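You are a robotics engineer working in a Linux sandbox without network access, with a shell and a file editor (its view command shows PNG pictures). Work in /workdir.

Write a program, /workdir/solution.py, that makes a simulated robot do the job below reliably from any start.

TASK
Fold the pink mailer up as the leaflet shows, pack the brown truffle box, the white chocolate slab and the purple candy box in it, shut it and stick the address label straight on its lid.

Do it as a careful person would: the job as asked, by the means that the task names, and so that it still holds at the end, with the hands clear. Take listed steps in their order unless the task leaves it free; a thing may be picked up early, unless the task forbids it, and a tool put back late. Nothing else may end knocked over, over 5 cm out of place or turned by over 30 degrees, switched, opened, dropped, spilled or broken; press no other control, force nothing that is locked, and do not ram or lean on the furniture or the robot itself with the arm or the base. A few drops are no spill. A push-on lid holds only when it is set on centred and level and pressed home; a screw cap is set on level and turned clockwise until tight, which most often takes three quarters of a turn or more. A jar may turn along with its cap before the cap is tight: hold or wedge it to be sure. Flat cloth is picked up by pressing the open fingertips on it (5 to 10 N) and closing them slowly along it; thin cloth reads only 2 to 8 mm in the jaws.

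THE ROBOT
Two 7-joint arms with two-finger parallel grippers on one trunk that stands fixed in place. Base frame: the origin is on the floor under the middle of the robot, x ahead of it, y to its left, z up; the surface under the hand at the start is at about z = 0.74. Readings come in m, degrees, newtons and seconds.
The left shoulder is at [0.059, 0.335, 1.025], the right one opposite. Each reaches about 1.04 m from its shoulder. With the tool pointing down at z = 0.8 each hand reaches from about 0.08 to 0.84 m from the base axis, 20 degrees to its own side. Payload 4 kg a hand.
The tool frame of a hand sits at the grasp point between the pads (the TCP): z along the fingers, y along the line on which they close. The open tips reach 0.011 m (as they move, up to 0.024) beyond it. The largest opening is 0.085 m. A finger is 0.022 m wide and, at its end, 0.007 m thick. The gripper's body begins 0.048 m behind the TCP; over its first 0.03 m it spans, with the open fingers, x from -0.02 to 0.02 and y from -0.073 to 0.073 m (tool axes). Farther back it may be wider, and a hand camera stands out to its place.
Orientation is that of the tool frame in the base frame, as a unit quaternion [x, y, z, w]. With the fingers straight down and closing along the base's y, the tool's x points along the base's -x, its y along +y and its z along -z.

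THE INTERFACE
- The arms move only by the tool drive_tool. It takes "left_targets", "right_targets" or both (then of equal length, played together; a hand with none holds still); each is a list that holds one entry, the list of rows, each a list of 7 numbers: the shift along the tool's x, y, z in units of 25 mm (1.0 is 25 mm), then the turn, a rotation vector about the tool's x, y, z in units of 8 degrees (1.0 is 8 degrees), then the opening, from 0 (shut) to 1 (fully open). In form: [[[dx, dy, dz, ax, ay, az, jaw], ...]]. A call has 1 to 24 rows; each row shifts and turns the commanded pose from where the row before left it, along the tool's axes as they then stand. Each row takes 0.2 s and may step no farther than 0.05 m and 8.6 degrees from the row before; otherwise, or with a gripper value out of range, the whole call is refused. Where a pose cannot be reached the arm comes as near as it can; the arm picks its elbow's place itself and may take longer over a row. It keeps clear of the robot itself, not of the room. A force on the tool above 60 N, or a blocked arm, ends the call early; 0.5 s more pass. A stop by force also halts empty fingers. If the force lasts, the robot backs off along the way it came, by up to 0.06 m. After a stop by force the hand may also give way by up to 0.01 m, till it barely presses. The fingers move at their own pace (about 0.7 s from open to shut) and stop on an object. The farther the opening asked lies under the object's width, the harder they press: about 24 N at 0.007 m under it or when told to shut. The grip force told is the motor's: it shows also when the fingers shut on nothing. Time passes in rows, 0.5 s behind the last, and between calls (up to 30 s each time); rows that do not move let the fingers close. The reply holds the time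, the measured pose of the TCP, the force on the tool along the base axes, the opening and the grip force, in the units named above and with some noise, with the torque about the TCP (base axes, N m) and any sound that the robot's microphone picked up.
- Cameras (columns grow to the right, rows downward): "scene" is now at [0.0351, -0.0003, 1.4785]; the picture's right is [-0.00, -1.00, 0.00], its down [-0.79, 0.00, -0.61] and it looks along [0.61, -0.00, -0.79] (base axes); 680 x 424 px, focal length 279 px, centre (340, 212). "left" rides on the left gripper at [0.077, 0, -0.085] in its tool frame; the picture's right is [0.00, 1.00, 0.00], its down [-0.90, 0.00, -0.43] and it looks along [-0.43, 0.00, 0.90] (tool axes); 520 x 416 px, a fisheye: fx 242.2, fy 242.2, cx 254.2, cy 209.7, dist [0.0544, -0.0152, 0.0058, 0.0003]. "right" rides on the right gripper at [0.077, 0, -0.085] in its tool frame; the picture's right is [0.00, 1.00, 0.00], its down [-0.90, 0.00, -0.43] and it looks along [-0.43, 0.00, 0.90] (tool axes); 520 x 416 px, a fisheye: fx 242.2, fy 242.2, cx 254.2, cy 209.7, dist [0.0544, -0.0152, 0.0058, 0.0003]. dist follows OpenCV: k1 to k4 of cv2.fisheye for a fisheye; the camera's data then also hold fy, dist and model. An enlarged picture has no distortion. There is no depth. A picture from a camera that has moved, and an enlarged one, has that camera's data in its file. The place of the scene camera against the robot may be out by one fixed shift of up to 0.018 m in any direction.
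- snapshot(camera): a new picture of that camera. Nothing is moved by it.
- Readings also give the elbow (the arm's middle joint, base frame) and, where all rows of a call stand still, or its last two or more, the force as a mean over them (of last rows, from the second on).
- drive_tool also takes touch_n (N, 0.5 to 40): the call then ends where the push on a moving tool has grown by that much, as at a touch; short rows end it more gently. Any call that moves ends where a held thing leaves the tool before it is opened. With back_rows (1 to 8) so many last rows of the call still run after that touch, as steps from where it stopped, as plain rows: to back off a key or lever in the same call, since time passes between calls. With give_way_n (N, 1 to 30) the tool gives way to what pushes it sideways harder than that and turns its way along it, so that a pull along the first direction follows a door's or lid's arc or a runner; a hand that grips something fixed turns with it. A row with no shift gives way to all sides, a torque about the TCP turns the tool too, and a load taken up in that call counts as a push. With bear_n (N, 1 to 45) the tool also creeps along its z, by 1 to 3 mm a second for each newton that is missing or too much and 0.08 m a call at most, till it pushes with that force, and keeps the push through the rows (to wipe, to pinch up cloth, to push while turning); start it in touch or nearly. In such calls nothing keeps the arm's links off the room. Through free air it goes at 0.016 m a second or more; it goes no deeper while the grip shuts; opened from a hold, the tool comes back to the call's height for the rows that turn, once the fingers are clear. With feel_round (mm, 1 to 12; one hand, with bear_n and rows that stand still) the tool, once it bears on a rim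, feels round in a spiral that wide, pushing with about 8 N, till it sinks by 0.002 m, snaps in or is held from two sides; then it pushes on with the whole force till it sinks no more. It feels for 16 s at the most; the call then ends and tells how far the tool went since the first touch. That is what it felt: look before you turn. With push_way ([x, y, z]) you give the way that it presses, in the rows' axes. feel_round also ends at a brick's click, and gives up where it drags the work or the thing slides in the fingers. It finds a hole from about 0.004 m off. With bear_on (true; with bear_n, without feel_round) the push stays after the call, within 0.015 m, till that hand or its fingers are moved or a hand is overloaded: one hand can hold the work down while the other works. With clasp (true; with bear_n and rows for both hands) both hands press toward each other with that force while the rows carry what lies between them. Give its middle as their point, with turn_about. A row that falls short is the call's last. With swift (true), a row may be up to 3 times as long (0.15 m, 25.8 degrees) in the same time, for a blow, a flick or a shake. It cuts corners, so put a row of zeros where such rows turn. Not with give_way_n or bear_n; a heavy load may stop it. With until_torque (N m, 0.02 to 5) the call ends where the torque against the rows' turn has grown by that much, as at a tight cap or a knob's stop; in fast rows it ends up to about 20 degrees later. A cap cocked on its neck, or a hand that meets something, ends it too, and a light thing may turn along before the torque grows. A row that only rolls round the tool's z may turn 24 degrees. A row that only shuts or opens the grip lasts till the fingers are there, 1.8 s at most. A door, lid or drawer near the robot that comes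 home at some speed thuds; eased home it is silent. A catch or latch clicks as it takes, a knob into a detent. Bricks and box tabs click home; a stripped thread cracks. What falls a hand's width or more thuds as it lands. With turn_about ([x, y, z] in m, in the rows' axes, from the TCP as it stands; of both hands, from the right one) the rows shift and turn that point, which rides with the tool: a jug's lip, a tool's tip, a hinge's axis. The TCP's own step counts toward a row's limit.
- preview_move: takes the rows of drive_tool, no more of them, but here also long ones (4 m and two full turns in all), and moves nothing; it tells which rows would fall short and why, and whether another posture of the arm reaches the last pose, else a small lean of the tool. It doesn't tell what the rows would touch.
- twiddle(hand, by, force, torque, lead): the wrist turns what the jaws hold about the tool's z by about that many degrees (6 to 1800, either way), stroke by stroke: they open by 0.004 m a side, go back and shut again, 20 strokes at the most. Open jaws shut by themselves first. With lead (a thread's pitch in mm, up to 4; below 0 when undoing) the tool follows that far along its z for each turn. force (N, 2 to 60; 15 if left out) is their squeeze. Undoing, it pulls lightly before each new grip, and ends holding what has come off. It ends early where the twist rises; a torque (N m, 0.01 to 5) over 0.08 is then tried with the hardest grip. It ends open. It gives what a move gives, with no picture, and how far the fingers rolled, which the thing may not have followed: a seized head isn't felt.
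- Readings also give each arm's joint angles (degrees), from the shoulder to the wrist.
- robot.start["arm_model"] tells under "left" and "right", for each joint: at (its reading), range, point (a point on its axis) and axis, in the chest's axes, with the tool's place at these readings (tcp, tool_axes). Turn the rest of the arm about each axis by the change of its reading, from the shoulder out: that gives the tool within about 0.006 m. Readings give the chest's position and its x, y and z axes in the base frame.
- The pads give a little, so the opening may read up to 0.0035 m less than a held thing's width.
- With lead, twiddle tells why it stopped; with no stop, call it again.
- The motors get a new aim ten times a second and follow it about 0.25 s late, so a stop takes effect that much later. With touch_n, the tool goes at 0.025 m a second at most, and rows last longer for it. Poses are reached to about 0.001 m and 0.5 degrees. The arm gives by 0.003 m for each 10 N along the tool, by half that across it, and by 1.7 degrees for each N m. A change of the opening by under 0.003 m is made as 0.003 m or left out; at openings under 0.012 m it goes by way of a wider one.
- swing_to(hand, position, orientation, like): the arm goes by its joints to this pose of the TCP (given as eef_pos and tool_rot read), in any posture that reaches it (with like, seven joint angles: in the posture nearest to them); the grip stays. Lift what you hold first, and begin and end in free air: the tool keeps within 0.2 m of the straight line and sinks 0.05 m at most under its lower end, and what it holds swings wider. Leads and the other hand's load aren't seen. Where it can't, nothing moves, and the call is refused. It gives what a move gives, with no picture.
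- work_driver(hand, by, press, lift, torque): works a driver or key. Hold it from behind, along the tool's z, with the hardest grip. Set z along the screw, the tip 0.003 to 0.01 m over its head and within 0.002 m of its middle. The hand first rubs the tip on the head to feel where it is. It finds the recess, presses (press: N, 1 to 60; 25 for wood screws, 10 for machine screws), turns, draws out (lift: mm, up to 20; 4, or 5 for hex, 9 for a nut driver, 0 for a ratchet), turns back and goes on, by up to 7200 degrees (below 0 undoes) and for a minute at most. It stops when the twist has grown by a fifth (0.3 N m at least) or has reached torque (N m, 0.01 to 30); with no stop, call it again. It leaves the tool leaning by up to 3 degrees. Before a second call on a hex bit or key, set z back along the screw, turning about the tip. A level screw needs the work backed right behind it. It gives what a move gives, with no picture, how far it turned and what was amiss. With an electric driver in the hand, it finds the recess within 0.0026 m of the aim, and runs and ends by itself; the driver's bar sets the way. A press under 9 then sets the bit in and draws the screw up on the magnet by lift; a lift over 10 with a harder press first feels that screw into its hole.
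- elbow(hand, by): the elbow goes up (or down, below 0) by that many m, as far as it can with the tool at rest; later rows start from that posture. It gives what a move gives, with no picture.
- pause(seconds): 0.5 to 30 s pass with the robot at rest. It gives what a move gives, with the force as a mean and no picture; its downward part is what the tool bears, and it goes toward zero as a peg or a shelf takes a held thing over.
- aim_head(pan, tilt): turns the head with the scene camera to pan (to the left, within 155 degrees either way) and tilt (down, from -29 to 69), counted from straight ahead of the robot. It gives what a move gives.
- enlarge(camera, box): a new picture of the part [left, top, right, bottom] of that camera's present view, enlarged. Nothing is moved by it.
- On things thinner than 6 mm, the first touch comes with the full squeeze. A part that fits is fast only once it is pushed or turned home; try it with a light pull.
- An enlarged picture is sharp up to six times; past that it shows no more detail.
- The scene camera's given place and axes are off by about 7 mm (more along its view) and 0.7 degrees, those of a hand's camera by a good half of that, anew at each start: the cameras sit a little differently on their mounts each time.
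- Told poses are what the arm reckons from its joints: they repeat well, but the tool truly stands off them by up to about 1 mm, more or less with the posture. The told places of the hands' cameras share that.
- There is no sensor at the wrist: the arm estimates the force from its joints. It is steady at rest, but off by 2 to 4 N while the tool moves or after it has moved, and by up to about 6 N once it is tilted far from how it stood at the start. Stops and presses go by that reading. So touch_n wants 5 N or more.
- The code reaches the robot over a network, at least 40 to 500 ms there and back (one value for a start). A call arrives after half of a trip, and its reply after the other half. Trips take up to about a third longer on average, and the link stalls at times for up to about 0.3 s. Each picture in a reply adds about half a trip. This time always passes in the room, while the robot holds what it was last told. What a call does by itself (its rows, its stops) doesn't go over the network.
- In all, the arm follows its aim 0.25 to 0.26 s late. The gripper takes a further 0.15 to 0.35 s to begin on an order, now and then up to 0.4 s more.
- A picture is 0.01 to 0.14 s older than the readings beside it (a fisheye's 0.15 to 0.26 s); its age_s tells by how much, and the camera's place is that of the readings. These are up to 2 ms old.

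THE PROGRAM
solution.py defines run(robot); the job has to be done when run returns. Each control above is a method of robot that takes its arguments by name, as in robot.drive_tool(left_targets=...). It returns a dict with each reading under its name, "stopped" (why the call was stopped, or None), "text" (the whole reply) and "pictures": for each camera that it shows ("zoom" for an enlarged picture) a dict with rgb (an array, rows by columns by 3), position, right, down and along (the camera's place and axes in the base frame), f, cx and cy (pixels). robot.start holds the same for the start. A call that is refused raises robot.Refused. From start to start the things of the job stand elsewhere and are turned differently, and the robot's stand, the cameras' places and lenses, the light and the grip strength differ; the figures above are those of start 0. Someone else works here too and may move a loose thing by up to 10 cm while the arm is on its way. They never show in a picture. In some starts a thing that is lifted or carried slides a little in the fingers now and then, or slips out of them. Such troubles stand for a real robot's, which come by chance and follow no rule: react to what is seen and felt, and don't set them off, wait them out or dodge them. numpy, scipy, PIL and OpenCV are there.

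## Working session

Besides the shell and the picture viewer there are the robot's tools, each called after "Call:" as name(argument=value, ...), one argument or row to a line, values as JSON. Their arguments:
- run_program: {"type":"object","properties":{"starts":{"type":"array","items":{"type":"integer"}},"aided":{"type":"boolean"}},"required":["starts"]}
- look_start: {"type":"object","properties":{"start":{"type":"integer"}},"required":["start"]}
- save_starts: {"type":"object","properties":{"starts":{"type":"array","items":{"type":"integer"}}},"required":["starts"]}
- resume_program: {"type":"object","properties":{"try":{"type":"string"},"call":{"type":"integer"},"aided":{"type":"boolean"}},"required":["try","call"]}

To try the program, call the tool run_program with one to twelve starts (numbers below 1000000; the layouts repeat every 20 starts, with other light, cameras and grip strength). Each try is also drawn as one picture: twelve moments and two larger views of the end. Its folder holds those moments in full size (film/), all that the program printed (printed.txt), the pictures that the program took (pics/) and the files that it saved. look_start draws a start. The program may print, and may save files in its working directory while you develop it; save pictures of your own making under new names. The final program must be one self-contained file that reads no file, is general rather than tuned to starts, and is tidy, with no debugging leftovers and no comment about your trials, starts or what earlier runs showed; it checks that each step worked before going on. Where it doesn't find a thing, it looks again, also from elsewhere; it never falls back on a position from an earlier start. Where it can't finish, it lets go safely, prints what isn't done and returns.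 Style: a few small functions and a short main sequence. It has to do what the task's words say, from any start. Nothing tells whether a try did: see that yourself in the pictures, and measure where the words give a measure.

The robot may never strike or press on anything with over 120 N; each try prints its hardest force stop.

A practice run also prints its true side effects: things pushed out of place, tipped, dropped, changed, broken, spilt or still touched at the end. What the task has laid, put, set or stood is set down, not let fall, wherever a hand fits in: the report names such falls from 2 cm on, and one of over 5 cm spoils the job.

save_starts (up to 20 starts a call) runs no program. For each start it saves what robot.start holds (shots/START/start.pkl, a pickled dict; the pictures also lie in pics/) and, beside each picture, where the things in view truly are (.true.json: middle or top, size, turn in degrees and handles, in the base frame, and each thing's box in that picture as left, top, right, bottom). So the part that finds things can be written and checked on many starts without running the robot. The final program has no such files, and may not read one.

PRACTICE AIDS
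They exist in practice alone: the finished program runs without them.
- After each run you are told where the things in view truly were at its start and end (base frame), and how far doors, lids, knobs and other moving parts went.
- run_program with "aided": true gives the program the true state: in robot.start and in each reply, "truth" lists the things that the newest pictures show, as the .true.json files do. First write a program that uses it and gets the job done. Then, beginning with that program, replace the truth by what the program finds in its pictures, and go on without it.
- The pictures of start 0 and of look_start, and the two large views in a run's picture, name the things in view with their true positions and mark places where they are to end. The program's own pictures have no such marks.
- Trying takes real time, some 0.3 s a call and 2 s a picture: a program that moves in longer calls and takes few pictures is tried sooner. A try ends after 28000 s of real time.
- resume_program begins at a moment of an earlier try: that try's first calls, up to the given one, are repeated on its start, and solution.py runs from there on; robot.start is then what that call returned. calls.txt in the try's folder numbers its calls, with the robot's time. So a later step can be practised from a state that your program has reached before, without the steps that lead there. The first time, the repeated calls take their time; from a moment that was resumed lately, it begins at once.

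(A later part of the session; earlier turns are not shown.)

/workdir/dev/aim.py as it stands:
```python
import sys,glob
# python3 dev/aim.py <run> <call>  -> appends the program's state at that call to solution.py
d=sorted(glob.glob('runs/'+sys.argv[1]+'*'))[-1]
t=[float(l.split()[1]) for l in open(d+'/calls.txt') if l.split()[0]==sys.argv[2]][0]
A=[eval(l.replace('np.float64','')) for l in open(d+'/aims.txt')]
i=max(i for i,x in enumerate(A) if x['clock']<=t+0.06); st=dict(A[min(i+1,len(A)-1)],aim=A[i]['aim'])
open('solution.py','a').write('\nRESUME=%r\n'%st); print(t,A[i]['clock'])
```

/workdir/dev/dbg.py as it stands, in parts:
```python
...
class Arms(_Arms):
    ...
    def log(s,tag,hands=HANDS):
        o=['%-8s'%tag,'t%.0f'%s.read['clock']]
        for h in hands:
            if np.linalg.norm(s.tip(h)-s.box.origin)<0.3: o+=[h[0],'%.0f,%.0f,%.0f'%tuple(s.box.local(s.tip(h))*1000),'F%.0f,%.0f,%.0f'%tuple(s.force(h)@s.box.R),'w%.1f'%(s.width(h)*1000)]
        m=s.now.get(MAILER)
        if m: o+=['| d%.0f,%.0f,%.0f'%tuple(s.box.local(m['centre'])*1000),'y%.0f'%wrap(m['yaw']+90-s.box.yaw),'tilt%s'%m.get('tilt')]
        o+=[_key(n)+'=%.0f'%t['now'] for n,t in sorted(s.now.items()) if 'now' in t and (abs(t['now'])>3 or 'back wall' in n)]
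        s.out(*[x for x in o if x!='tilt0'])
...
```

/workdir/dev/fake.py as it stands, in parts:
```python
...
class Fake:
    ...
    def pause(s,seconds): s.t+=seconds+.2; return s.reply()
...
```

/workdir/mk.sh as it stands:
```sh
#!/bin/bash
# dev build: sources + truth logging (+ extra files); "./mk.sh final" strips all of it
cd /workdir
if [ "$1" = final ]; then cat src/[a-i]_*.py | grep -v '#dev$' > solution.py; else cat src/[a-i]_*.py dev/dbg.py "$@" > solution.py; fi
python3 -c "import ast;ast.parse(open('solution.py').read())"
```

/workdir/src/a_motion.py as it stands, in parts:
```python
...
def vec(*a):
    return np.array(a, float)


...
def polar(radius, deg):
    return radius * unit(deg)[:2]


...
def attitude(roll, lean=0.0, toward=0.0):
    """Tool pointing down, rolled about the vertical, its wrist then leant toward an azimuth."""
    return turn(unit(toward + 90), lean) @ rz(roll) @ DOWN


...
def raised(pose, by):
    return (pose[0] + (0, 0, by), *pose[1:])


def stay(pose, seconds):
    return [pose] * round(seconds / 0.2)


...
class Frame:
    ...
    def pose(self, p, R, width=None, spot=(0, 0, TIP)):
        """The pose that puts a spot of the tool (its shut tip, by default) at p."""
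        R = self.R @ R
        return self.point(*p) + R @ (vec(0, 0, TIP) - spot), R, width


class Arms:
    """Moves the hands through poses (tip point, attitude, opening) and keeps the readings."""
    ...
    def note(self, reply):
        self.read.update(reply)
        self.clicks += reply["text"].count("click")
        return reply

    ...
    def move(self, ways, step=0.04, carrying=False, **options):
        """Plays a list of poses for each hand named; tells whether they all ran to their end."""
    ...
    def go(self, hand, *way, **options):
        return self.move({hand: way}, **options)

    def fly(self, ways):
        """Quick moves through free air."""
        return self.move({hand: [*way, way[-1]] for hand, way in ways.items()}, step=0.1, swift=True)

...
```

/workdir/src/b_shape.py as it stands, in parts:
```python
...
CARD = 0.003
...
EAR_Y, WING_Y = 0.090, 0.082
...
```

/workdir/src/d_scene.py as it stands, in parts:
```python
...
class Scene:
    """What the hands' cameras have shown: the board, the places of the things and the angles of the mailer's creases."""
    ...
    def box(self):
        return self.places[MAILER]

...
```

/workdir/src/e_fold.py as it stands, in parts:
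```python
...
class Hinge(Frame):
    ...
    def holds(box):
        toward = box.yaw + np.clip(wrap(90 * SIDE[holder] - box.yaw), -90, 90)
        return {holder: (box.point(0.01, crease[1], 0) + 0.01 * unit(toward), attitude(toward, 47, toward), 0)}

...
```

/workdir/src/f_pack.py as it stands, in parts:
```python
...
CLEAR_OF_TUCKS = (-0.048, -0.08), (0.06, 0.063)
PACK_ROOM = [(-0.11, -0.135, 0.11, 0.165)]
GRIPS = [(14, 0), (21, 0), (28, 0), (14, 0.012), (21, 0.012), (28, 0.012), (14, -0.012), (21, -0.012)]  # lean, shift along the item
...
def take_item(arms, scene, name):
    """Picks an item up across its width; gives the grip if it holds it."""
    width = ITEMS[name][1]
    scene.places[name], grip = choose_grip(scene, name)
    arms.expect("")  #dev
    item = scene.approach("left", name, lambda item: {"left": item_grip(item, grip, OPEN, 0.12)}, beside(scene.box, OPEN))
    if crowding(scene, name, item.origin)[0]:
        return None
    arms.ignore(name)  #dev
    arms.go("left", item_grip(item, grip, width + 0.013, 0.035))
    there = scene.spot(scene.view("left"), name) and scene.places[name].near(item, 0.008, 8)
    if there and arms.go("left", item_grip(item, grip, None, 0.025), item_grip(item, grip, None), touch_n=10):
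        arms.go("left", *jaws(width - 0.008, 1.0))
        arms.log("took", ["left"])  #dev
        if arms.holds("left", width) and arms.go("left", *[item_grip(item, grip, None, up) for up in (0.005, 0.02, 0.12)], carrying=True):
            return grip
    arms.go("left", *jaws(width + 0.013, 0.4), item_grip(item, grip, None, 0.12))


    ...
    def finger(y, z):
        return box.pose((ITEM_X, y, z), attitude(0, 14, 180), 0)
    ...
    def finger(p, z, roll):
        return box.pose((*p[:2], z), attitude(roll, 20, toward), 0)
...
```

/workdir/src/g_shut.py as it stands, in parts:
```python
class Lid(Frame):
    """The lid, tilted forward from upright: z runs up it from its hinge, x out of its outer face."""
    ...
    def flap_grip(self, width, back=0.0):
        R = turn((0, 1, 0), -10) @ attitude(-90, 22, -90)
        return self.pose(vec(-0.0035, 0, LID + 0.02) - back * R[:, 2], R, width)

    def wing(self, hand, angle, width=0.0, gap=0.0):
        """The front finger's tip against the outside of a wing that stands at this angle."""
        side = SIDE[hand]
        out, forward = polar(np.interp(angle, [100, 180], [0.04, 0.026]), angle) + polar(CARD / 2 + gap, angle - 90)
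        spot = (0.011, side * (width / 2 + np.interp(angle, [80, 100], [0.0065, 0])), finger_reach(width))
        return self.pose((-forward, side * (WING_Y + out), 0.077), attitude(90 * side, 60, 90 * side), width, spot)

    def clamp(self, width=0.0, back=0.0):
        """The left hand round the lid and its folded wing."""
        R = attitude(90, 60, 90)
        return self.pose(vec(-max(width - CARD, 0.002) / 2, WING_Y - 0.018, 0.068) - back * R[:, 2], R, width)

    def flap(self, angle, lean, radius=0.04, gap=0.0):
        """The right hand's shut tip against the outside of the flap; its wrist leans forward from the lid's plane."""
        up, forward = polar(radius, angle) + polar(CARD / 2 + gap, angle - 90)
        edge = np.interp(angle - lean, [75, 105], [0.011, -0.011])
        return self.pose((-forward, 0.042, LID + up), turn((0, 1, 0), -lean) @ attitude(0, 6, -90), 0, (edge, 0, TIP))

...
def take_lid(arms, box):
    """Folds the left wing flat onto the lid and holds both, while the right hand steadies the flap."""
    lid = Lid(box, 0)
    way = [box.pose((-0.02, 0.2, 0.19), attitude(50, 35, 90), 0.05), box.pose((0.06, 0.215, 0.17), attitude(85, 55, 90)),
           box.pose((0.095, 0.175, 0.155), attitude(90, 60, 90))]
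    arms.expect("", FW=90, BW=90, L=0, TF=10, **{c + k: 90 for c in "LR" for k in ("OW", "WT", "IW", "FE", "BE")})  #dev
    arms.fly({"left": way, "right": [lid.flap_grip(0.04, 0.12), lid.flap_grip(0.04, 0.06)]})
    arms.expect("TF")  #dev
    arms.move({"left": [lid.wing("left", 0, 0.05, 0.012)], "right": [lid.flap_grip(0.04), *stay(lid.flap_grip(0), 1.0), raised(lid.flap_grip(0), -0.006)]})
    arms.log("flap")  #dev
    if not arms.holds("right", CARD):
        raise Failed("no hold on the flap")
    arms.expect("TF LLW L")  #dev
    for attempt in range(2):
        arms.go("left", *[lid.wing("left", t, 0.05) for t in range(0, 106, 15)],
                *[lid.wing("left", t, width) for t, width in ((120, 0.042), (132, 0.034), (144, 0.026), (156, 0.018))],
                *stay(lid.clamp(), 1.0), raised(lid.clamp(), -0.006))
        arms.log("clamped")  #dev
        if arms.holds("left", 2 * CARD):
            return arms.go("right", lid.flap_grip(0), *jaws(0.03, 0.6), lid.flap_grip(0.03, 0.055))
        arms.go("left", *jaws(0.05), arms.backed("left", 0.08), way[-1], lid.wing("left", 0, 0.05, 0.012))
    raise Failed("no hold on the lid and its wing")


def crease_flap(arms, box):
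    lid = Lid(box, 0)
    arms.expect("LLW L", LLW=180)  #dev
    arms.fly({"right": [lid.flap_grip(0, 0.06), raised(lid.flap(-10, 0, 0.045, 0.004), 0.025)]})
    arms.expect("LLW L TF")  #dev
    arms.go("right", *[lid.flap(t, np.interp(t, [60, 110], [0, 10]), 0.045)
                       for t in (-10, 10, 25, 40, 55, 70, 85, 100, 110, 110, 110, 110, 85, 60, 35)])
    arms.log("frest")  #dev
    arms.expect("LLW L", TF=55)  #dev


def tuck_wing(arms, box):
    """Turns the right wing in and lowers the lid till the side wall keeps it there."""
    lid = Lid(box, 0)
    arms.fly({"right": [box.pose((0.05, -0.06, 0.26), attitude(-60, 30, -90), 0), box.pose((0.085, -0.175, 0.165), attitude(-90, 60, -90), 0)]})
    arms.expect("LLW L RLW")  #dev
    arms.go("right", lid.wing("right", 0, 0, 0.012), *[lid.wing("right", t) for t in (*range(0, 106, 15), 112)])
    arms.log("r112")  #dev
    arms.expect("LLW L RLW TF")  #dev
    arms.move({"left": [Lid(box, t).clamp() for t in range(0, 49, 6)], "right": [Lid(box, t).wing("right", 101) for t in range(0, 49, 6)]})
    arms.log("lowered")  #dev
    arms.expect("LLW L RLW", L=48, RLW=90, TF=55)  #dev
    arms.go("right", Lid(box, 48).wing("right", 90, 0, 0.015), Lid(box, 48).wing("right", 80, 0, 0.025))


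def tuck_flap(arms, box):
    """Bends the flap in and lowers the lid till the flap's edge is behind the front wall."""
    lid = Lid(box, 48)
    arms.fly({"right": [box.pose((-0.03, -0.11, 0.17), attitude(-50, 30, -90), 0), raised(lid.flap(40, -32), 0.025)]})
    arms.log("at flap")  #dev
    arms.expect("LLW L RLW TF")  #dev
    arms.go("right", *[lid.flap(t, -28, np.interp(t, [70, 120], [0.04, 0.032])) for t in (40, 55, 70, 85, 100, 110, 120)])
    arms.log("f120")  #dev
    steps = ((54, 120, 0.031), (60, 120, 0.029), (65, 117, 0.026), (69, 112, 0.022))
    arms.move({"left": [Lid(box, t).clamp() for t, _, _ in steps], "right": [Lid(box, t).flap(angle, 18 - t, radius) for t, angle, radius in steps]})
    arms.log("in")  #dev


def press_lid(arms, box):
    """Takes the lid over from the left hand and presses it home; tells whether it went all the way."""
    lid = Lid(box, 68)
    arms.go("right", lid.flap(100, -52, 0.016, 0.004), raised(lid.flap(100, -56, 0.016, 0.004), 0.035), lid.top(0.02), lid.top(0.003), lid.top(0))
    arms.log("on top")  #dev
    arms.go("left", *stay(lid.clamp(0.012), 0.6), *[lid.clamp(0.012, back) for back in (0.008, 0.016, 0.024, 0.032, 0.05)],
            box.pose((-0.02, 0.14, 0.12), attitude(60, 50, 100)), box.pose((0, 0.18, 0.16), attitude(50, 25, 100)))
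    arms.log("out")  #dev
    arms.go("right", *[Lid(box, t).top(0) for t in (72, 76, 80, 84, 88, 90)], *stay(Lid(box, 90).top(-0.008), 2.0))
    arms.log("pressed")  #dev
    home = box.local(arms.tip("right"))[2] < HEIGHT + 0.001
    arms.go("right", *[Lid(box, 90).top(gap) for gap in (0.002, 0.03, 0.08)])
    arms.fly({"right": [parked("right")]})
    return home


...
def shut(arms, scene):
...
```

```bash
cd /workdir; sed -i 's/PACK_ROOM = \[(-0.11, -0.135, 0.11, 0.165)\]/PACK_ROOM = [(-0.1, -0.135, 0.11, 0.175)]/; s/    if crowding(scene, name, item.origin)\[0\]:/    if crowding(scene, name, item.origin)[0] > 0.007:/' src/f_pack.py; cp -r src old/src_1255
sed -n '/^flap/,/^shut/p' runs/052_start72/log.txt | cut -c1-220; grep -n "" runs/052_start72/calls.txt | sed -n 228,262p | cut -c1-100; grep -B3 "^flap" runs/052_start72/log.txt | cut -c1-150
```

```text
flap     t508 l 103,125,131 F-3,1,-0 w50.0 r 55,0,194 F-2,-2,8 w2.9 | d2,1,1 y-0 LBE=90 LFE=90 LIW=92 LOW=90 LWT=87 RWT=90 TF=11
clamped  t512 l 58,63,131 F-3,2,8 w6.5 r 54,1,194 F-1,0,8 w3.2 | d2,2,1 y-0 BW=90 LBE=90 LFE=90 LIW=92 LLW=172 LOW=90 LWT=87 TF=11
frest    t521 l 58,63,131 F-1,0,8 w6.5 r 43,42,211 F-0,-0,-1 w0.0 | d2,2,1 y-0 BW=90 LBE=90 LFE=90 LIW=92 LLW=172 LOW=90 LWT=87 TF=54
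r112     t526 l 58,63,131 F-1,1,9 w6.5 r 21,-75,133 F-1,1,-1 w0.0 | d2,2,2 y-0 LBE=90 LLW=172 LWT=87 RBE=90 RIW=89 RLW=110 ROW=90 RWT=90 TF=54
lowered  t528 l 7,65,110 F-3,3,2 w6.5 r -18,-82,81 F-1,2,-1 w0.0 | d1,3,1 y2 LIW=92 LLW=172 LOW=90 LWT=87 L=45 RFE=90 RIW=89 RLW=97 ROW=90 RWT=90
at flap  t533 l 7,64,109 F-2,1,2 w6.5 r -52,41,169 F-2,1,-0 w0.0 | d2,3,1 y2 BW=91 FW=90 LBE=90 LFE=90 LIW=92 LLW=172 LOW=90 LWT=87 L=45 TF=54
f120     t535 l 8,64,109 F-1,1,-0 w6.5 r -44,42,102 F-5,0,0 w0.0 | d3,3,1 y2 BW=91 FW=90 LBE=90 LFE=90 LIW=92 LLW=172 LOW=90 LWT=87 L=46 TF=118
in       t536 l -4,64,88 F2,2,1 w6.5 r -57,41,76 F-4,-1,-1 w0.0 | d5,3,1 y3 BW=91 FW=90 LBE=90 LFE=90 LIW=92 LLW=172 LOW=90 LWT=87 L=66 TF=108
on top   t538 l -5,64,87 F0,3,-1 w6.5 r -24,-5,104 F1,0,4 w0.0 | d4,4,1 y3 FW=90 LBE=90 LFE=90 LIW=92 LLW=172 LOW=90 LWT=87 L=67 RLW=88 TF=104
out      t542 l 0,180,160 F-0,-0,-1 w12.1 r -24,-6,103 F1,1,2 w0.0 | d4,4,1 y3 BW=91 FW=89 LLW=103 LWT=87 L=68 RFE=90 RIW=89 RLW=88 RWT=90 TF=104
pressed  t546 l 0,180,159 F-1,-0,-1 w12.1 r -31,-6,62 F-0,1,4 w0.0 | d4,4,1 y3 BW=91 FW=89 LLW=103 L=91 RFE=90 RIW=89 RLW=89 ROW=90 RWT=90 TF=88
  see 52l mailer 0.91 0.2s err 4.1,-1.0,-0.0 was -4.1,-3.5,-2.9 lid=92
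shut     t552 l 17,0,181 F-1,3,-0 w12.1 | d-4,1,1 y0 BW=91 FW=89 LIW=92 LLW=103 LWT=87 L=91 RIW=89 RLW=89 RWT=90 TF=88
228:228 483.5 s drive_tool
229:229 485.6 s drive_tool
230:230 487.4 s drive_tool
231:231 487.5 s snapshot
232:232 492.1 s drive_tool
233:233 494.6 s drive_tool
234:234 496.6 s drive_tool
235:235 498.3 s drive_tool
236:236 498.4 s snapshot
237:237 504.3 s drive_tool
238:238 507.7 s drive_tool
239:239 511.9 s drive_tool
240:240 514.1 s drive_tool
241:241 517.1 s drive_tool
242:242 520.6 s drive_tool
243:243 522.9 s drive_tool
244:244 525.7 s drive_tool
245:245 528.1 s drive_tool
246:246 529.1 s drive_tool
247:247 533.1 s drive_tool
248:248 535.1 s drive_tool
249:249 536.5 s drive_tool
250:250 538.3 s drive_tool
251:251 542.3 s drive_tool
252:252 546.1 s drive_tool
253:253 548.2 s drive_tool
254:254 550.5 s drive_tool
255:255 552.1 s drive_tool
256:256 552.2 s snapshot
257:257 554.0 s drive_tool
258:258 554.1 s snapshot
259:259 557.5 s drive_tool
260:260 560.5 s drive_tool
261:261 563.7 s drive_tool
262:262 563.8 s snapshot
  see 51l truffle 0.640 0.8s err -1.7,0.5,0.0 was -1.0,0.5,0.0
  see 51l chocolate 0.803 0.7s err -0.4,-1.2,0.0 was -0.4,-1.2,0.0
  see 51l candy 0.875 0.7s err -0.1,-0.8,0.0 was 0.8,2.6,-2.0
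flap     t508 l 103,125,131 F-3,1,-0 w50.0 r 55,0,194 F-2,-2,8 w2.9 | d2,1,1 y-0 LBE=90 LFE=90 LIW=92 LOW=90 LWT=87 RWT=90 TF=11
```

```bash
cd /workdir; python3 - <<'E'
p='src/g_shut.py'; s=open(p).read()
s=s.replace('''    def clamp(self, width=0.0, back=0.0):
        """The left hand round the lid and its folded wing."""
        R = attitude(90, 60, 90)
        return self.pose(vec(-max(width - CARD, 0.002) / 2, WING_Y - 0.018, 0.068) - back * R[:, 2], R, width)
''','''    def fork(self, width=0.016, back=0.0):
        """The left hand round the lid and its bent wing, whose spring holds the lid against the outer finger."""
        R = attitude(90, 60, 90)
        return self.pose(vec(-max(width - CARD, 0.002) / 2, WING_Y - 0.015, 0.068) - back * R[:, 2], R, width)
''')
s=s.replace('''((120, 0.042), (132, 0.034), (144, 0.026), (156, 0.018))],
                *stay(lid.clamp(), 1.0), raised(lid.clamp(), -0.006))''','''((120, 0.042), (132, 0.034), (144, 0.026))],
                *stay(lid.fork(), 0.8), raised(lid.fork(), -0.003))''')
s=s.replace('if arms.holds("left", 2 * CARD):','if True:')
s=s.replace('Lid(box, t).clamp()','Lid(box, t).fork()')
s=s.replace('''*stay(lid.clamp(0.012), 0.6), *[lid.clamp(0.012, back) for back in (0.008, 0.016, 0.024, 0.032, 0.05)],''','''*[lid.fork(back=back) for back in (0, 0.008, 0.016, 0.024, 0.032, 0.05)],''')
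s=s.replace('''                       for t in (-10, 10, 25, 40, 55, 70, 85, 100, 110, 110, 110, 110, 85, 60, 35)])''','''                       for t in (-10, 10, 25, 40, 55, 70, 85, 100, 110, 110)])
    arms.log("f110")  #dev
    arms.go("right", *[lid.flap(t, np.interp(t, [60, 110], [0, 10]), 0.045) for t in (85, 60, 35)])''')
open(p,'w').write(s)
E
cat > dev/only_shut.py <<'E'

def run(robot):
    arms=Arms(robot); scene=Scene(arms)
    try: shut(arms,scene)
    except Failed as e: print('FAILED',e)
E
./mk.sh dev/only_shut.py; python3 dev/aim.py 052_start72 236; grep -n "^LET\|^\(.*\)start" /dev/null; ls runs | tail -3
```

```text
498.4 498.3
052_start74
052_start77
052_start78
```

Call:
resume_program(
  try="052_start72",
  call=236,
  aided=true,
)

```text
start 72: the program ran to its end; ended at 554 s after 27 calls; force stops 0; side effects: none; picture: runs/053_start72/film.png
truly, at the start (base frame, m): pink mailer middle [0.415, 0.03, 0.749], turned -90.0 degrees; brown truffle box middle [0.351, 0.334, 0.757], turned -172.0 degrees; pink mailer inside top [0.419, 0.03, 0.751], turned -90.0 degrees; white chocolate slab middle [0.53, 0.333, 0.756], turned 127.0 degrees; purple candy box middle [0.631, 0.392, 0.757], turned -67.0 degrees; address label middle [0.463, -0.29, 0.824], turned -90.0 degrees; pink mailer front wall middle [0.327, 0.03, 0.749], turned to 0.0 degrees (shut 90.0, open 0.0); pink mailer right front ear middle [0.328, -0.085, 0.749], turned to -0.0 degrees (shut 90.0, open 0.0); pink mailer left inner wall middle [0.415, 0.224, 0.749], turned to -0.0 degrees (shut 90.0, open 0.0); pink mailer right outer wall middle [0.415, -0.095, 0.749], turned to 0.0 degrees (shut 90.0, open 0.0); pink mailer right wall top middle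 [0.415, -0.13, 0.749], turned to -0.0 degrees (shut 90.0, open 0.0); pink mailer left wall top middle [0.415, 0.19, 0.749], turned to -0.0 degrees (shut 90.0, open 0.0); pink mailer back wall middle [0.503, 0.03, 0.749], turned to -0.0 degrees (shut 90.0, open 0.0); pink mailer right back ear middle [0.502, -0.085, 0.749], turned to 0.0 degrees (shut 90.0, open 0.0); pink mailer right inner wall middle [0.415, -0.164, 0.749], turned to -0.0 degrees (shut 90.0, open 0.0); parcel board middle [0.51, 0.03, 0.744], turned -90.0 degrees
truly, at the end (base frame, m): pink mailer middle [0.47, 0.073, 0.749], turned -98.0 degrees; brown truffle box middle [0.468, 0.009, 0.76], turned -8.0 degrees; pink mailer inside top [0.474, 0.073, 0.751], turned -98.0 degrees; white chocolate slab middle [0.482, 0.105, 0.759], turned -7.0 degrees; purple candy box middle [0.478, 0.062, 0.76], turned 173.0 degrees; address label middle [0.464, -0.29, 0.823], turned -90.0 degrees; pink mailer tuck flap middle [0.413, 0.081, 0.885], turned to 30.6 degrees (shut 90.0, open 0.0); pink mailer lid middle [0.483, 0.071, 0.847], turned to 50.2 degrees (shut 90.0, open 0.0); pink mailer right lid wing middle [0.471, -0.033, 0.85], turned to -10.0 degrees (shut 90.0, open 0.0); pink mailer right wall top middle [0.458, -0.016, 0.812], turned to 95.0 degrees (shut 90.0, open 0.0); pink mailer front wall middle [0.415, 0.081, 0.781], turned to 90.8 degrees (shut 90.0, open 0.0); pink mailer back wall middle [0.526, 0.066, 0.781], turned to 91.2 degrees (shut 90.0, open 0.0); pink mailer right outer wall middle [0.458, -0.02, 0.781], turned to 89.6 degrees (shut 90.0, open 0.0); pink mailer left inner wall middle [0.482, 0.159, 0.782], turned to 92.0 degrees (shut 90.0, open 0.0); pink mailer left outer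 wall middle [0.483, 0.166, 0.781], turned to 89.6 degrees (shut 90.0, open 0.0); parcel board middle [0.511, 0.03, 0.744], turned -90.0 degrees
truly, parts that move: pink mailer front wall turns from 90 (shut) to 0 (open) degrees: 0 at the start, 0 to 90.8 on the way, 90.8 at the end; pink mailer right front ear turns from 90 (shut) to 0 (open) degrees: -0 at the start, -0 to 158 on the way, 89.5 at the end; pink mailer left inner wall turns from 90 (shut) to 0 (open) degrees: -0 at the start, -0 to 108.8 on the way, 92 at the end; pink mailer right outer wall turns from 90 (shut) to 0 (open) degrees: 0 at the start, -0.2 to 90.4 on the way, 89.6 at the end; pink mailer right wall top turns from 90 (shut) to 0 (open) degrees: -0 at the start, -0 to 98.5 on the way, 95 at the end; pink mailer left wall top turns from 90 (shut) to 0 (open) degrees: -0 at the start, -0.5 to 99.1 on the way, 87.3 at the end; pink mailer back wall turns from 90 (shut) to 0 (open) degrees: -0 at the start, -0 to 162.5 on the way, 91.2 at the end; pink mailer right back ear turns from 90 (shut) to 0 (open) degrees: 0 at the start, -39.4 to 171.6 on the way, 89.5 at the end
```

```bash
cd /workdir; cut -c1-200 runs/053_start72/log.txt
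```

```text
flap     t506 l 103,124,130 F-3,3,-1 w50.0 r 55,0,194 F-1,-0,9 w3.2 | d2,1,1 y-0 LBE=90 LFE=90 LIW=92 LOW=90 LWT=87 RWT=90 TF=11
clamped  t509 l 53,66,131 F1,1,-0 w14.8 r 53,1,194 F-3,-0,8 w3.2 | d2,2,1 y-0 BW=90 LBE=90 LFE=90 LIW=92 LLW=152 LOW=90 LWT=87 TF=10
NOTE t517 stopped in row 6 (left hand): the held thing left the tool
f110     t518 l 47,65,127 F-6,3,-3 w15.7 r 7,42,164 F2,-0,9 w0.0 | d9,3,1 y-4 BW=91 FW=90 LBE=90 LFE=90 LIW=92 LLW=172 LOW=90 LWT=87 L=19 TF=81
frest    t520 l 51,66,129 F-1,2,1 w16.0 r 43,42,211 F-0,1,-1 w0.0 | d9,2,1 y-4 BW=91 FW=90 LBE=90 LFE=90 LIW=92 LLW=160 LOW=90 LWT=87 L=12 TF=40
r112     t524 l 51,67,128 F-2,3,-1 w15.1 r 21,-77,133 F-3,-3,1 w0.0 | d-8,21,1 y-15 LBE=90 LIW=92 LLW=172 LOW=90 LWT=87 L=8 RBE=90 RLW=4 RWT=90 TF=40
lowered  t527 l 3,67,106 F-4,2,-4 w15.1 r -17,-84,92 F3,-3,22 w0.0 | d-23,20,3 y-17 tilt1 LIW=92 LLW=172 LOW=90 LWT=87 L=47 RBE=90 RIW=84 RLW=7 ROW=89 RWT=96
at flap  t531 l 4,67,106 F-3,2,-1 w15.7 r -54,42,169 F0,1,-0 w0.0 | d-31,17,1 y-16 BW=91 FW=90 LBE=90 LFE=90 LIW=92 LLW=171 LOW=90 LWT=87 L=42 TF=39
f120     t533 l 12,71,101 F7,9,-13 w16.0 r -50,44,110 F-16,-3,15 w0.0 | d4,12,5 y-20 tilt2 BW=91 FW=90 LBE=90 LFE=90 LIW=92 LLW=172 LOW=90 LWT=87 L=63 TF=47
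in       t535 l -3,71,84 F4,8,0 w14.4 r -58,43,84 F-6,-4,13 w0.0 | d13,7,7 y-12 tilt6 BW=91 FW=91 LBE=90 LFE=90 LIW=92 LLW=169 LOW=90 LWT=87 L=75 TF=39
on top   t536 l -7,67,84 F-1,3,1 w15.7 r -26,-5,101 F-1,-0,-1 w0.0 | d8,6,1 y-10 FW=91 LBE=90 LFE=90 LIW=92 LLW=160 LOW=90 LWT=87 L=71 RWT=95 TF=39
out      t540 l 1,180,160 F-3,1,-3 w14.8 r -26,-5,102 F0,-0,0 w0.0 | d1,44,1 y-8 FW=91 LWT=87 L=66 RBE=90 RFE=90 RIW=84 RLW=-9 ROW=90 RWT=95 TF=38
pressed  t544 l 1,180,160 F-2,1,-2 w14.8 r -33,-5,68 F-2,-3,15 w0.0 | d1,44,1 y-8 BW=91 FW=91 L=87 RBE=90 RFE=90 RIW=84 RLW=-24 ROW=90 RWT=95 TF=28
  see 01l mailer 0.13 1.0s MISSED was 5.2,-43.4,8.1
  see 02l mailer 0.53 0.6s err -26.0,-27.9,0.1 was 5.2,-43.4,8.1 lid=91
  see 03l mailer 0.28 0.9s MISSED was -26.0,-27.9,0.1
shut     t554 l 26,4,182 F1,1,0 w14.8 | d26,28,1 y-0 BW=91 FW=91 LLW=102 LWT=87 L=50 RIW=84 RLW=-10 ROW=90 RWT=95 TF=31
```

```bash
cd /workdir; cat > dev/wing_exp.py <<'E'

def run(robot):
    arms=Arms(robot); scene=Scene(arms); box=scene.box; lid=Lid(box,0)
    way = [box.pose((-0.02, 0.2, 0.19), attitude(50, 35, 90), 0.05), box.pose((0.06, 0.215, 0.17), attitude(85, 55, 90)),
           box.pose((0.095, 0.175, 0.155), attitude(90, 60, 90))]
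    arms.fly({"left": way, "right": [lid.flap_grip(0.04, 0.12), lid.flap_grip(0.04, 0.06)]})
    arms.move({"left": [lid.wing("left", 0, 0.05, 0.012)], "right": [lid.flap_grip(0.04), *stay(lid.flap_grip(0), 1.0), raised(lid.flap_grip(0), -0.006)]})
    W=lambda *a: [lid.wing("left",t,w) for t,w in a]
    def rest(tag):
        arms.go("left",*W((144,.026),(132,.034),(120,.042),(105,.05),(90,.05),(75,.05),(60,.05)))
        arms.log(tag,['left']); arms.note(robot.pause(seconds=3)); arms.log('  +3',['left'])
    arms.go("left", *[lid.wing("left", t, 0.05) for t in range(0, 106, 15)],*W((120,.042),(132,.034),(144,.026)),*stay(lid.fork(),.6)); arms.log('fork',['left']); rest('r')
    for t in (0.6,1.0,2.0,4.0):
        arms.go("left",*W((75,.05),(90,.05),(105,.05),(120,.042),(132,.034),(144,.026)),*stay(lid.fork(),.4))
        arms.go("left",*stay(lid.fork(0),t),*stay(lid.fork(),.6)); arms.log('clamp%.1f'%t,['left']); rest('r')
    arms.note(robot.pause(seconds=20)); arms.log('  +20',['left'])
    # reverse bend: shut finger between wing and lid
    def back(angle):
        out, fw = polar(0.04, angle) + polar(-0.009, angle - 90)
        return lid.pose((-fw, WING_Y + out, 0.07), attitude(0, 25, 180), 0)
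    arms.go("left",lid.wing("left",60,.05,.02),raised(lid.wing("left",60,.05,.02),.08),raised(back(135),.1),back(135))
    for a in (90,70,50,20):
        arms.go("left",*[back(t) for t in np.linspace(120,a,6)],*stay(back(a),1.0)); arms.log('rev%d'%a,['left'])
        arms.go("left",*[back(t) for t in np.linspace(a,125,6)]); arms.log('r',['left'])
E
./mk.sh dev/wing_exp.py; python3 dev/aim.py 052_start72 236
```

```text
498.4 498.3
```

Call:
resume_program(
  try="052_start72",
  call=236,
  aided=true,
)

```text
start 72: the program ran to its end; ended at 603 s after 33 calls; force stops 0; side effects: gift mailer flap is still touched; picture: runs/054_start72/film.png
truly, at the start (base frame, m): pink mailer middle [0.415, 0.03, 0.749], turned -90.0 degrees; brown truffle box middle [0.351, 0.334, 0.757], turned -172.0 degrees; pink mailer inside top [0.419, 0.03, 0.751], turned -90.0 degrees; white chocolate slab middle [0.53, 0.333, 0.756], turned 127.0 degrees; purple candy box middle [0.631, 0.392, 0.757], turned -67.0 degrees; address label middle [0.463, -0.29, 0.824], turned -90.0 degrees; pink mailer front wall middle [0.327, 0.03, 0.749], turned to 0.0 degrees (shut 90.0, open 0.0); pink mailer right front ear middle [0.328, -0.085, 0.749], turned to -0.0 degrees (shut 90.0, open 0.0); pink mailer left inner wall middle [0.415, 0.224, 0.749], turned to -0.0 degrees (shut 90.0, open 0.0); pink mailer right outer wall middle [0.415, -0.095, 0.749], turned to 0.0 degrees (shut 90.0, open 0.0); pink mailer right wall top middle [0.415, -0.13, 0.749], turned to -0.0 degrees (shut 90.0, open 0.0); pink mailer left wall top middle [0.415, 0.19, 0.749], turned to -0.0 degrees (shut 90.0, open 0.0); pink mailer back wall middle [0.503, 0.03, 0.749],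 turned to -0.0 degrees (shut 90.0, open 0.0); pink mailer right back ear middle [0.502, -0.085, 0.749], turned to 0.0 degrees (shut 90.0, open 0.0); pink mailer right inner wall middle [0.415, -0.164, 0.749], turned to -0.0 degrees (shut 90.0, open 0.0); parcel board middle [0.51, 0.03, 0.744], turned -90.0 degrees
truly, at the end (base frame, m): pink mailer middle [0.471, 0.032, 0.75], turned -90.0 degrees; brown truffle box middle [0.476, -0.025, 0.761], turned 1.0 degrees; pink mailer inside top [0.475, 0.032, 0.751], turned -90.0 degrees; white chocolate slab middle [0.472, 0.072, 0.759], turned 3.0 degrees; purple candy box middle [0.476, 0.03, 0.761], turned -178.0 degrees; address label middle [0.464, -0.29, 0.823], turned -90.0 degrees; pink mailer tuck flap middle [0.522, 0.032, 0.95], turned to 10.7 degrees (shut 90.0, open 0.0); pink mailer left lid wing middle [0.509, 0.129, 0.868], turned to 48.5 degrees (shut 90.0, open 0.0); pink mailer lid middle [0.527, 0.032, 0.868], turned to -0.5 degrees (shut 90.0, open 0.0); pink mailer left wall top middle [0.47, 0.122, 0.813], turned to 87.3 degrees (shut 90.0, open 0.0); pink mailer left inner wall middle [0.47, 0.118, 0.782], turned to 92.0 degrees (shut 90.0, open 0.0); pink mailer left outer wall middle [0.47, 0.125, 0.781], turned to 89.6 degrees (shut 90.0, open 0.0); pink mailer right lid wing middle [0.528, -0.073, 0.868], turned to 0.1 degrees (shut 90.0, open 0.0); pink mailer back wall middle [0.527, 0.032, 0.782], turned to 90.0 degrees (shut 90.0, open 0.0); pink mailer front wall middle [0.414, 0.031, 0.781], turned to 89.8 degrees (shut 90.0, open 0.0); pink mailer right wall top middle [0.471, -0.058, 0.813], turned to 90.2 degrees (shut 90.0, open 0.0)
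truly, parts that move: pink mailer front wall turns from 90 (shut) to 0 (open) degrees: 0 at the start, 0 to 89.8 on the way, 89.8 at the end; pink mailer right front ear turns from 90 (shut) to 0 (open) degrees: -0 at the start, -0 to -0 on the way, -0 at the end; pink mailer left inner wall turns from 90 (shut) to 0 (open) degrees: -0 at the start, -0 to 92 on the way, 92 at the end; pink mailer right outer wall turns from 90 (shut) to 0 (open) degrees: 0 at the start, 0 to 0 on the way, 0 at the end; pink mailer right wall top turns from 90 (shut) to 0 (open) degrees: -0 at the start, -0 to 90.3 on the way, 90.2 at the end; pink mailer left wall top turns from 90 (shut) to 0 (open) degrees: -0 at the start, -0 to 87.4 on the way, 87.3 at the end; pink mailer back wall turns from 90 (shut) to 0 (open) degrees: -0 at the start, -0 to 90.7 on the way, 90 at the end; pink mailer right back ear turns from 90 (shut) to 0 (open) degrees: 0 at the start, 0 to 0 on the way, 0 at the end
```

```bash
cd /workdir; sed -E 's/ (LBE|LFE|LIW|LOW|LWT|RBE|RFE|RIW|ROW|RWT|FW|BW)=[0-9-]+//g' runs/054_start72/log.txt | cut -c1-200
```

```text
fork     t509 l 52,66,132 F1,0,-3 w15.1 | d1,2,1 y1 LLW=153 TF=10
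r        t511 l 56,106,130 F-4,1,-1 w49.7 | d1,2,1 y1 LLW=80 TF=11
  +3     t515 l 56,106,130 F-4,2,-1 w49.7 | d1,2,1 y1 LLW=80 TF=11
clamp0.6 t519 l 52,67,133 F-0,1,-2 w17.3 | d1,2,1 y1 LLW=148 TF=11
r        t521 l 56,107,130 F-3,2,-1 w50.0 | d1,2,1 y1 LLW=89 TF=11
  +3     t524 l 56,106,130 F-3,2,-1 w50.0 | d1,2,1 y1 LLW=89 TF=11
NOTE t528 stopped in row 3 (left hand): the held thing left the tool
clamp1.0 t530 l 51,67,132 F-0,3,-0 w16.7 | d1,2,2 y1 LLW=148 TF=11
r        t532 l 55,106,130 F-2,1,-3 w50.0 | d1,2,2 y1 LLW=96 TF=11
  +3     t535 l 55,106,130 F-2,1,-3 w50.0 | d1,2,2 y1 LLW=96 TF=11
clamp2.0 t541 l 51,67,133 F-1,2,-4 w16.7 | d-0,2,2 y1 LLW=148 TF=11
r        t543 l 55,106,131 F-2,1,-3 w49.7 | d-0,2,2 y1 LLW=99 TF=12
  +3     t546 l 55,106,131 F-2,1,-3 w49.7 | d-0,2,2 y1 LLW=99 TF=12
clamp4.0 t554 l 52,67,133 F-1,0,-2 w16.4 | d-0,3,2 y1 LLW=149 TF=12
r        t556 l 55,106,131 F-3,2,-2 w50.0 | d-0,3,2 y-0 LLW=102 TF=12
  +3     t559 l 55,106,131 F-3,1,-2 w50.0 | d-0,3,1 y-0 LLW=102 TF=12
  +20    t580 l 55,106,131 F-3,1,-2 w50.0 | d-0,2,1 y-0 LLW=102 TF=12
rev90    t587 l 17,73,135 F0,-0,1 w0.0 | d1,2,2 y-0 LLW=86 TF=11
r        t589 l 30,52,135 F-1,1,-0 w0.0 | d1,2,2 y-0 LLW=86 TF=11
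rev70    t592 l 17,87,135 F-1,-1,-2 w0.0 | d1,2,2 y-0 LLW=67 TF=11
r        t594 l 30,52,134 F-1,2,0 w0.0 | d1,2,2 y-0 LLW=83 TF=11
rev50    t597 l 20,101,135 F-1,-2,0 w0.0 | d1,2,2 y-0 LLW=49 TF=11
r        t598 l 29,51,134 F1,2,-1 w0.0 | d1,2,2 y-0 LLW=79 TF=11
rev20    t601 l 35,117,135 F-0,-0,-2 w0.0 | d1,3,2 y-0 LLW=18 TF=11
r        t603 l 30,52,134 F-1,2,0 w0.0 | d2,3,2 y-0 LLW=48 TF=11
```

```bash
cd /workdir; cp old/src_1255/g_shut.py src/g_shut.py; python3 - <<'E'
p='src/g_shut.py'; s=open(p).read()
s=s.replace('''    def clamp(self, width=0.0, back=0.0):
        """The left hand round the lid and its folded wing."""
        R = attitude(90, 60, 90)
        return self.pose(vec(-max(width - CARD, 0.002) / 2, WING_Y - 0.018, 0.068) - back * R[:, 2], R, width)
''','''    def clamp(self, width=0.0, back=0.0):
        """The left hand round the lid and its folded wing."""
        R = attitude(90, 60, 90)
        return self.pose(vec(-max(width - CARD, 0.002) / 2, WING_Y - 0.018, 0.068) - back * R[:, 2], R, width)

    def fork(self, back=0.0):
        return self.clamp(0.016, back)
''')
s=s.replace('''    arms.log("frest")  #dev
''','''    arms.log("frest")  #dev
    arms.go("left", *stay(lid.fork(), 0.6))
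    arms.log("forked")  #dev
''')
s=s.replace('Lid(box, t).clamp()','Lid(box, t).fork()')
s=s.replace('''*stay(lid.clamp(0.012), 0.6), *[lid.clamp(0.012, back) for back in (0.008, 0.016, 0.024, 0.032, 0.05)],''','''*[lid.fork(back) for back in (0, 0.008, 0.016, 0.024, 0.032, 0.05)],''')
s=s.replace('''    arms.go("right", *[lid.flap(t, -28, np.interp(t, [70, 120], [0.04, 0.032])) for t in (40, 55, 70, 85, 100, 110, 120)])''','''    for t in (40, 55, 70, 85, 100, 110, 120):
        arms.go("right", lid.flap(t, -28, np.interp(t, [70, 120], [0.04, 0.032]))); arms.log('f%d'%t)''')
open(p,'w').write(s)
E
cat > sl.sh <<'E'
#!/bin/bash
# shut log, short
sed -E 's/ (LBE|LFE|LIW|LOW|LWT|RBE|RFE|RIW|ROW|RWT|FW|BW)=[0-9-]+//g' runs/$1*/log.txt | sed -n '/^\(flap\|deep\)/,$p' | cut -c1-170
E
chmod +x sl.sh; ./mk.sh dev/only_shut.py; python3 dev/aim.py 052_start72 236
```

```text
498.4 498.3
```

Call:
resume_program(
  try="052_start72",
  call=236,
  aided=true,
)

```text
start 72: the program ran to its end; ended at 554 s after 27 calls; force stops 0; side effects: none; picture: runs/055_start72/film.png
truly, at the start (base frame, m): pink mailer middle [0.415, 0.03, 0.749], turned -90.0 degrees; brown truffle box middle [0.351, 0.334, 0.757], turned -172.0 degrees; pink mailer inside top [0.419, 0.03, 0.751], turned -90.0 degrees; white chocolate slab middle [0.53, 0.333, 0.756], turned 127.0 degrees; purple candy box middle [0.631, 0.392, 0.757], turned -67.0 degrees; address label middle [0.463, -0.29, 0.824], turned -90.0 degrees; pink mailer front wall middle [0.327, 0.03, 0.749], turned to 0.0 degrees (shut 90.0, open 0.0); pink mailer right front ear middle [0.328, -0.085, 0.749], turned to -0.0 degrees (shut 90.0, open 0.0); pink mailer left inner wall middle [0.415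, 0.224, 0.749], turned to -0.0 degrees (shut 90.0, open 0.0); pink mailer right outer wall middle [0.415, -0.095, 0.749], turned to 0.0 degrees (shut 90.0, open 0.0); pink mailer right wall top middle [0.415, -0.13, 0.749], turned to -0.0 degrees (shut 90.0, open 0.0); pink mailer left wall top middle [0.415, 0.19, 0.749], turned to -0.0 degrees (shut 90.0, open 0.0); pink mailer back wall middle [0.503, 0.03, 0.749], turned to -0.0 degrees (shut 90.0, open 0.0); pink mailer right back ear middle [0.502, -0.085, 0.749], turned to 0.0 degrees (shut 90.0, open 0.0); pink mailer right inner wall middle [0.415, -0.164, 0.749], turned to -0.0 degrees (shut 90.0, open 0.0); parcel board middle [0.51, 0.03, 0.744], turned -90.0 degrees
truly, at the end (base frame, m): pink mailer middle [0.47, 0.057, 0.749], turned -87.0 degrees; brown truffle box middle [0.476, -0.007, 0.76], turned 3.0 degrees; pink mailer inside top [0.474, 0.057, 0.751], turned -87.0 degrees; white chocolate slab middle [0.472, 0.091, 0.759], turned 4.0 degrees; purple candy box middle [0.477, 0.049, 0.76], turned -175.0 degrees; address label middle [0.464, -0.29, 0.823], turned -90.0 degrees; pink mailer left lid wing middle [0.464, 0.134, 0.829], turned to 103.2 degrees (shut 90.0, open 0.0); pink mailer left wall top middle [0.466, 0.147, 0.813], turned to 87.2 degrees (shut 90.0, open 0.0); pink mailer left outer wall middle [0.466, 0.15, 0.781], turned to 89.6 degrees (shut 90.0, open 0.0); pink mailer left inner wall middle [0.466, 0.143, 0.782], turned to 92.1 degrees (shut 90.0, open 0.0); pink mailer tuck flap middle [0.412, 0.054, 0.879], turned to 41.4 degrees (shut 90.0, open 0.0); pink mailer lid middle [0.483, 0.058, 0.847], turned to 50.2 degrees (shut 90.0, open 0.0); pink mailer back wall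 middle [0.526, 0.06, 0.781], turned to 91.2 degrees (shut 90.0, open 0.0); pink mailer front wall middle [0.414, 0.054, 0.781], turned to 90.3 degrees (shut 90.0, open 0.0); label feeder middle [0.522, -0.29, 0.785], turned -90.0 degrees; parcel board middle [0.511, 0.03, 0.744], turned -90.0 degrees
truly, parts that move: pink mailer front wall turns from 90 (shut) to 0 (open) degrees: 0 at the start, 0 to 90.3 on the way, 90.3 at the end; pink mailer right front ear turns from 90 (shut) to 0 (open) degrees: -0 at the start, -0 to -0 on the way, -0 at the end; pink mailer left inner wall turns from 90 (shut) to 0 (open) degrees: -0 at the start, -0 to 92.1 on the way, 92.1 at the end; pink mailer right outer wall turns from 90 (shut) to 0 (open) degrees: 0 at the start, 0 to 89.6 on the way, 89.6 at the end; pink mailer right wall top turns from 90 (shut) to 0 (open) degrees: -0 at the start, -0 to 95.6 on the way, 94.9 at the end; pink mailer left wall top turns from 90 (shut) to 0 (open) degrees: -0 at the start, -0 to 87.4 on the way, 87.2 at the end; pink mailer back wall turns from 90 (shut) to 0 (open) degrees: -0 at the start, -0 to 91.2 on the way, 91.2 at the end; pink mailer right back ear turns from 90 (shut) to 0 (open) degrees: 0 at the start, 0 to 0 on the way, 0 at the end
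FAILED the lid does not go home
```

```bash
cd /workdir; ./sl.sh 055
```

```text
flap     t506 l 103,125,130 F-3,3,-1 w50.0 r 55,-0,194 F-1,-0,9 w3.2 | d2,1,1 y-0 TF=11
clamped  t510 l 58,62,132 F-1,1,5 w6.5 r 54,0,194 F-1,-1,8 w3.2 | d2,1,1 y-0 LLW=172 TF=11
frest    t518 l 58,62,132 F-2,2,9 w6.5 r 44,42,211 F-2,2,-1 w0.0 | d2,1,1 y-0 LLW=172 TF=54
forked   t520 l 51,64,132 F0,1,-1 w16.4 r 44,42,212 F-2,2,-1 w0.0 | d2,2,2 y1 LLW=151 TF=54
r112     t525 l 52,65,133 F-1,3,2 w16.4 r 22,-76,133 F-3,-1,-2 w0.0 | d-14,26,1 y-15 LLW=171 RLW=4 TF=54
lowered  t528 l 3,63,105 F-5,2,-4 w17.3 r -17,-83,91 F-1,-2,18 w0.0 | d-20,22,5 y-18 tilt2 LLW=172 L=52 RLW=3 TF=54
at flap  t533 l 4,64,105 F-3,-0,0 w16.0 r -53,43,169 F-1,-0,-0 w0.0 | d-25,18,2 y-16 LLW=171 L=44 TF=53
f40      t534 l 4,64,105 F-3,0,0 w16.0 r -53,42,145 F-0,0,1 w0.0 | d-25,18,2 y-16 LLW=171 L=44 TF=53
f55      t534 l 4,64,104 F-3,-1,-4 w16.0 r -58,43,134 F-0,0,5 w0.0 | d-24,17,2 y-17 LLW=172 L=47 TF=62
f70      t535 l 4,64,104 F-4,1,-6 w16.0 r -65,43,121 F-1,-2,5 w0.0 | d-17,12,1 y-21 LLW=172 L=53 TF=63
f85      t536 l 6,66,101 F-1,2,-10 w16.4 r -65,44,116 F-6,-2,13 w0.0 | d-15,12,2 y-22 LLW=171 L=55 TF=62
f100     t537 l 10,67,100 F5,5,-7 w17.3 r -60,45,113 F-13,-3,15 w0.0 | d-6,14,3 y-21 tilt1 LLW=170 L=58 RLW=-3 TF=59
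NOTE t538 stopped in row 1 (left hand): the held thing left the tool
f110     t539 l 15,70,96 F1,2,-9 w16.0 r -52,45,108 F-9,-1,12 w0.0 | d5,14,2 y-17 LLW=169 L=60 RLW=-4 TF=60
f120     t540 l 16,71,96 F3,3,-9 w16.4 r -46,43,107 F-10,-3,12 w0.0 | d12,15,1 y-13 LLW=168 L=60 RLW=-5 TF=62
f120     t540 l 16,71,96 F3,3,-9 w16.4 r -46,43,107 F-10,-3,12 w0.0 | d12,15,1 y-13 LLW=168 L=60 RLW=-5 TF=62
in       t541 l -4,71,92 F3,15,24 w12.4 r -60,44,92 F-11,-7,27 w0.0 | d16,19,6 y-5 tilt4 LLW=172 L=67 TF=58
on top   t543 l -6,70,93 F0,13,21 w12.1 r -25,-4,103 F-1,1,6 w0.0 | d15,19,6 y-5 tilt5 LLW=171 L=68 RLW=-10 TF=50
out      t547 l 0,180,160 F-3,4,-1 w15.7 r -24,-5,101 F1,1,0 w0.0 | d1,28,2 y3 LLW=103 L=68 RLW=-10 TF=49
pressed  t550 l 0,179,160 F-2,3,-1 w15.7 r -32,-5,68 F-1,-3,19 w0.0 | d1,28,1 y3 LLW=103 L=87 RLW=-24 TF=26
```

```bash
cd /workdir; python3 - <<'E'
p='src/g_shut.py'; s=open(p).read()
s=s.replace('''    arms.go("left", *stay(lid.fork(), 0.6))
    arms.log("forked")  #dev
''','')
s=s.replace('[Lid(box, t).fork() for t in range(0, 49, 6)]','[Lid(box, t).clamp() for t in range(0, 49, 6)]')
s=s.replace('''    arms.log("at flap")  #dev
''','''    arms.log("at flap")  #dev
    arms.go("left", *stay(lid.fork(), 0.6))
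    arms.log("forked")  #dev
''')
open(p,'w').write(s)
E
./mk.sh dev/only_shut.py; python3 dev/aim.py 052_start72 236
```

```text
498.4 498.3
```

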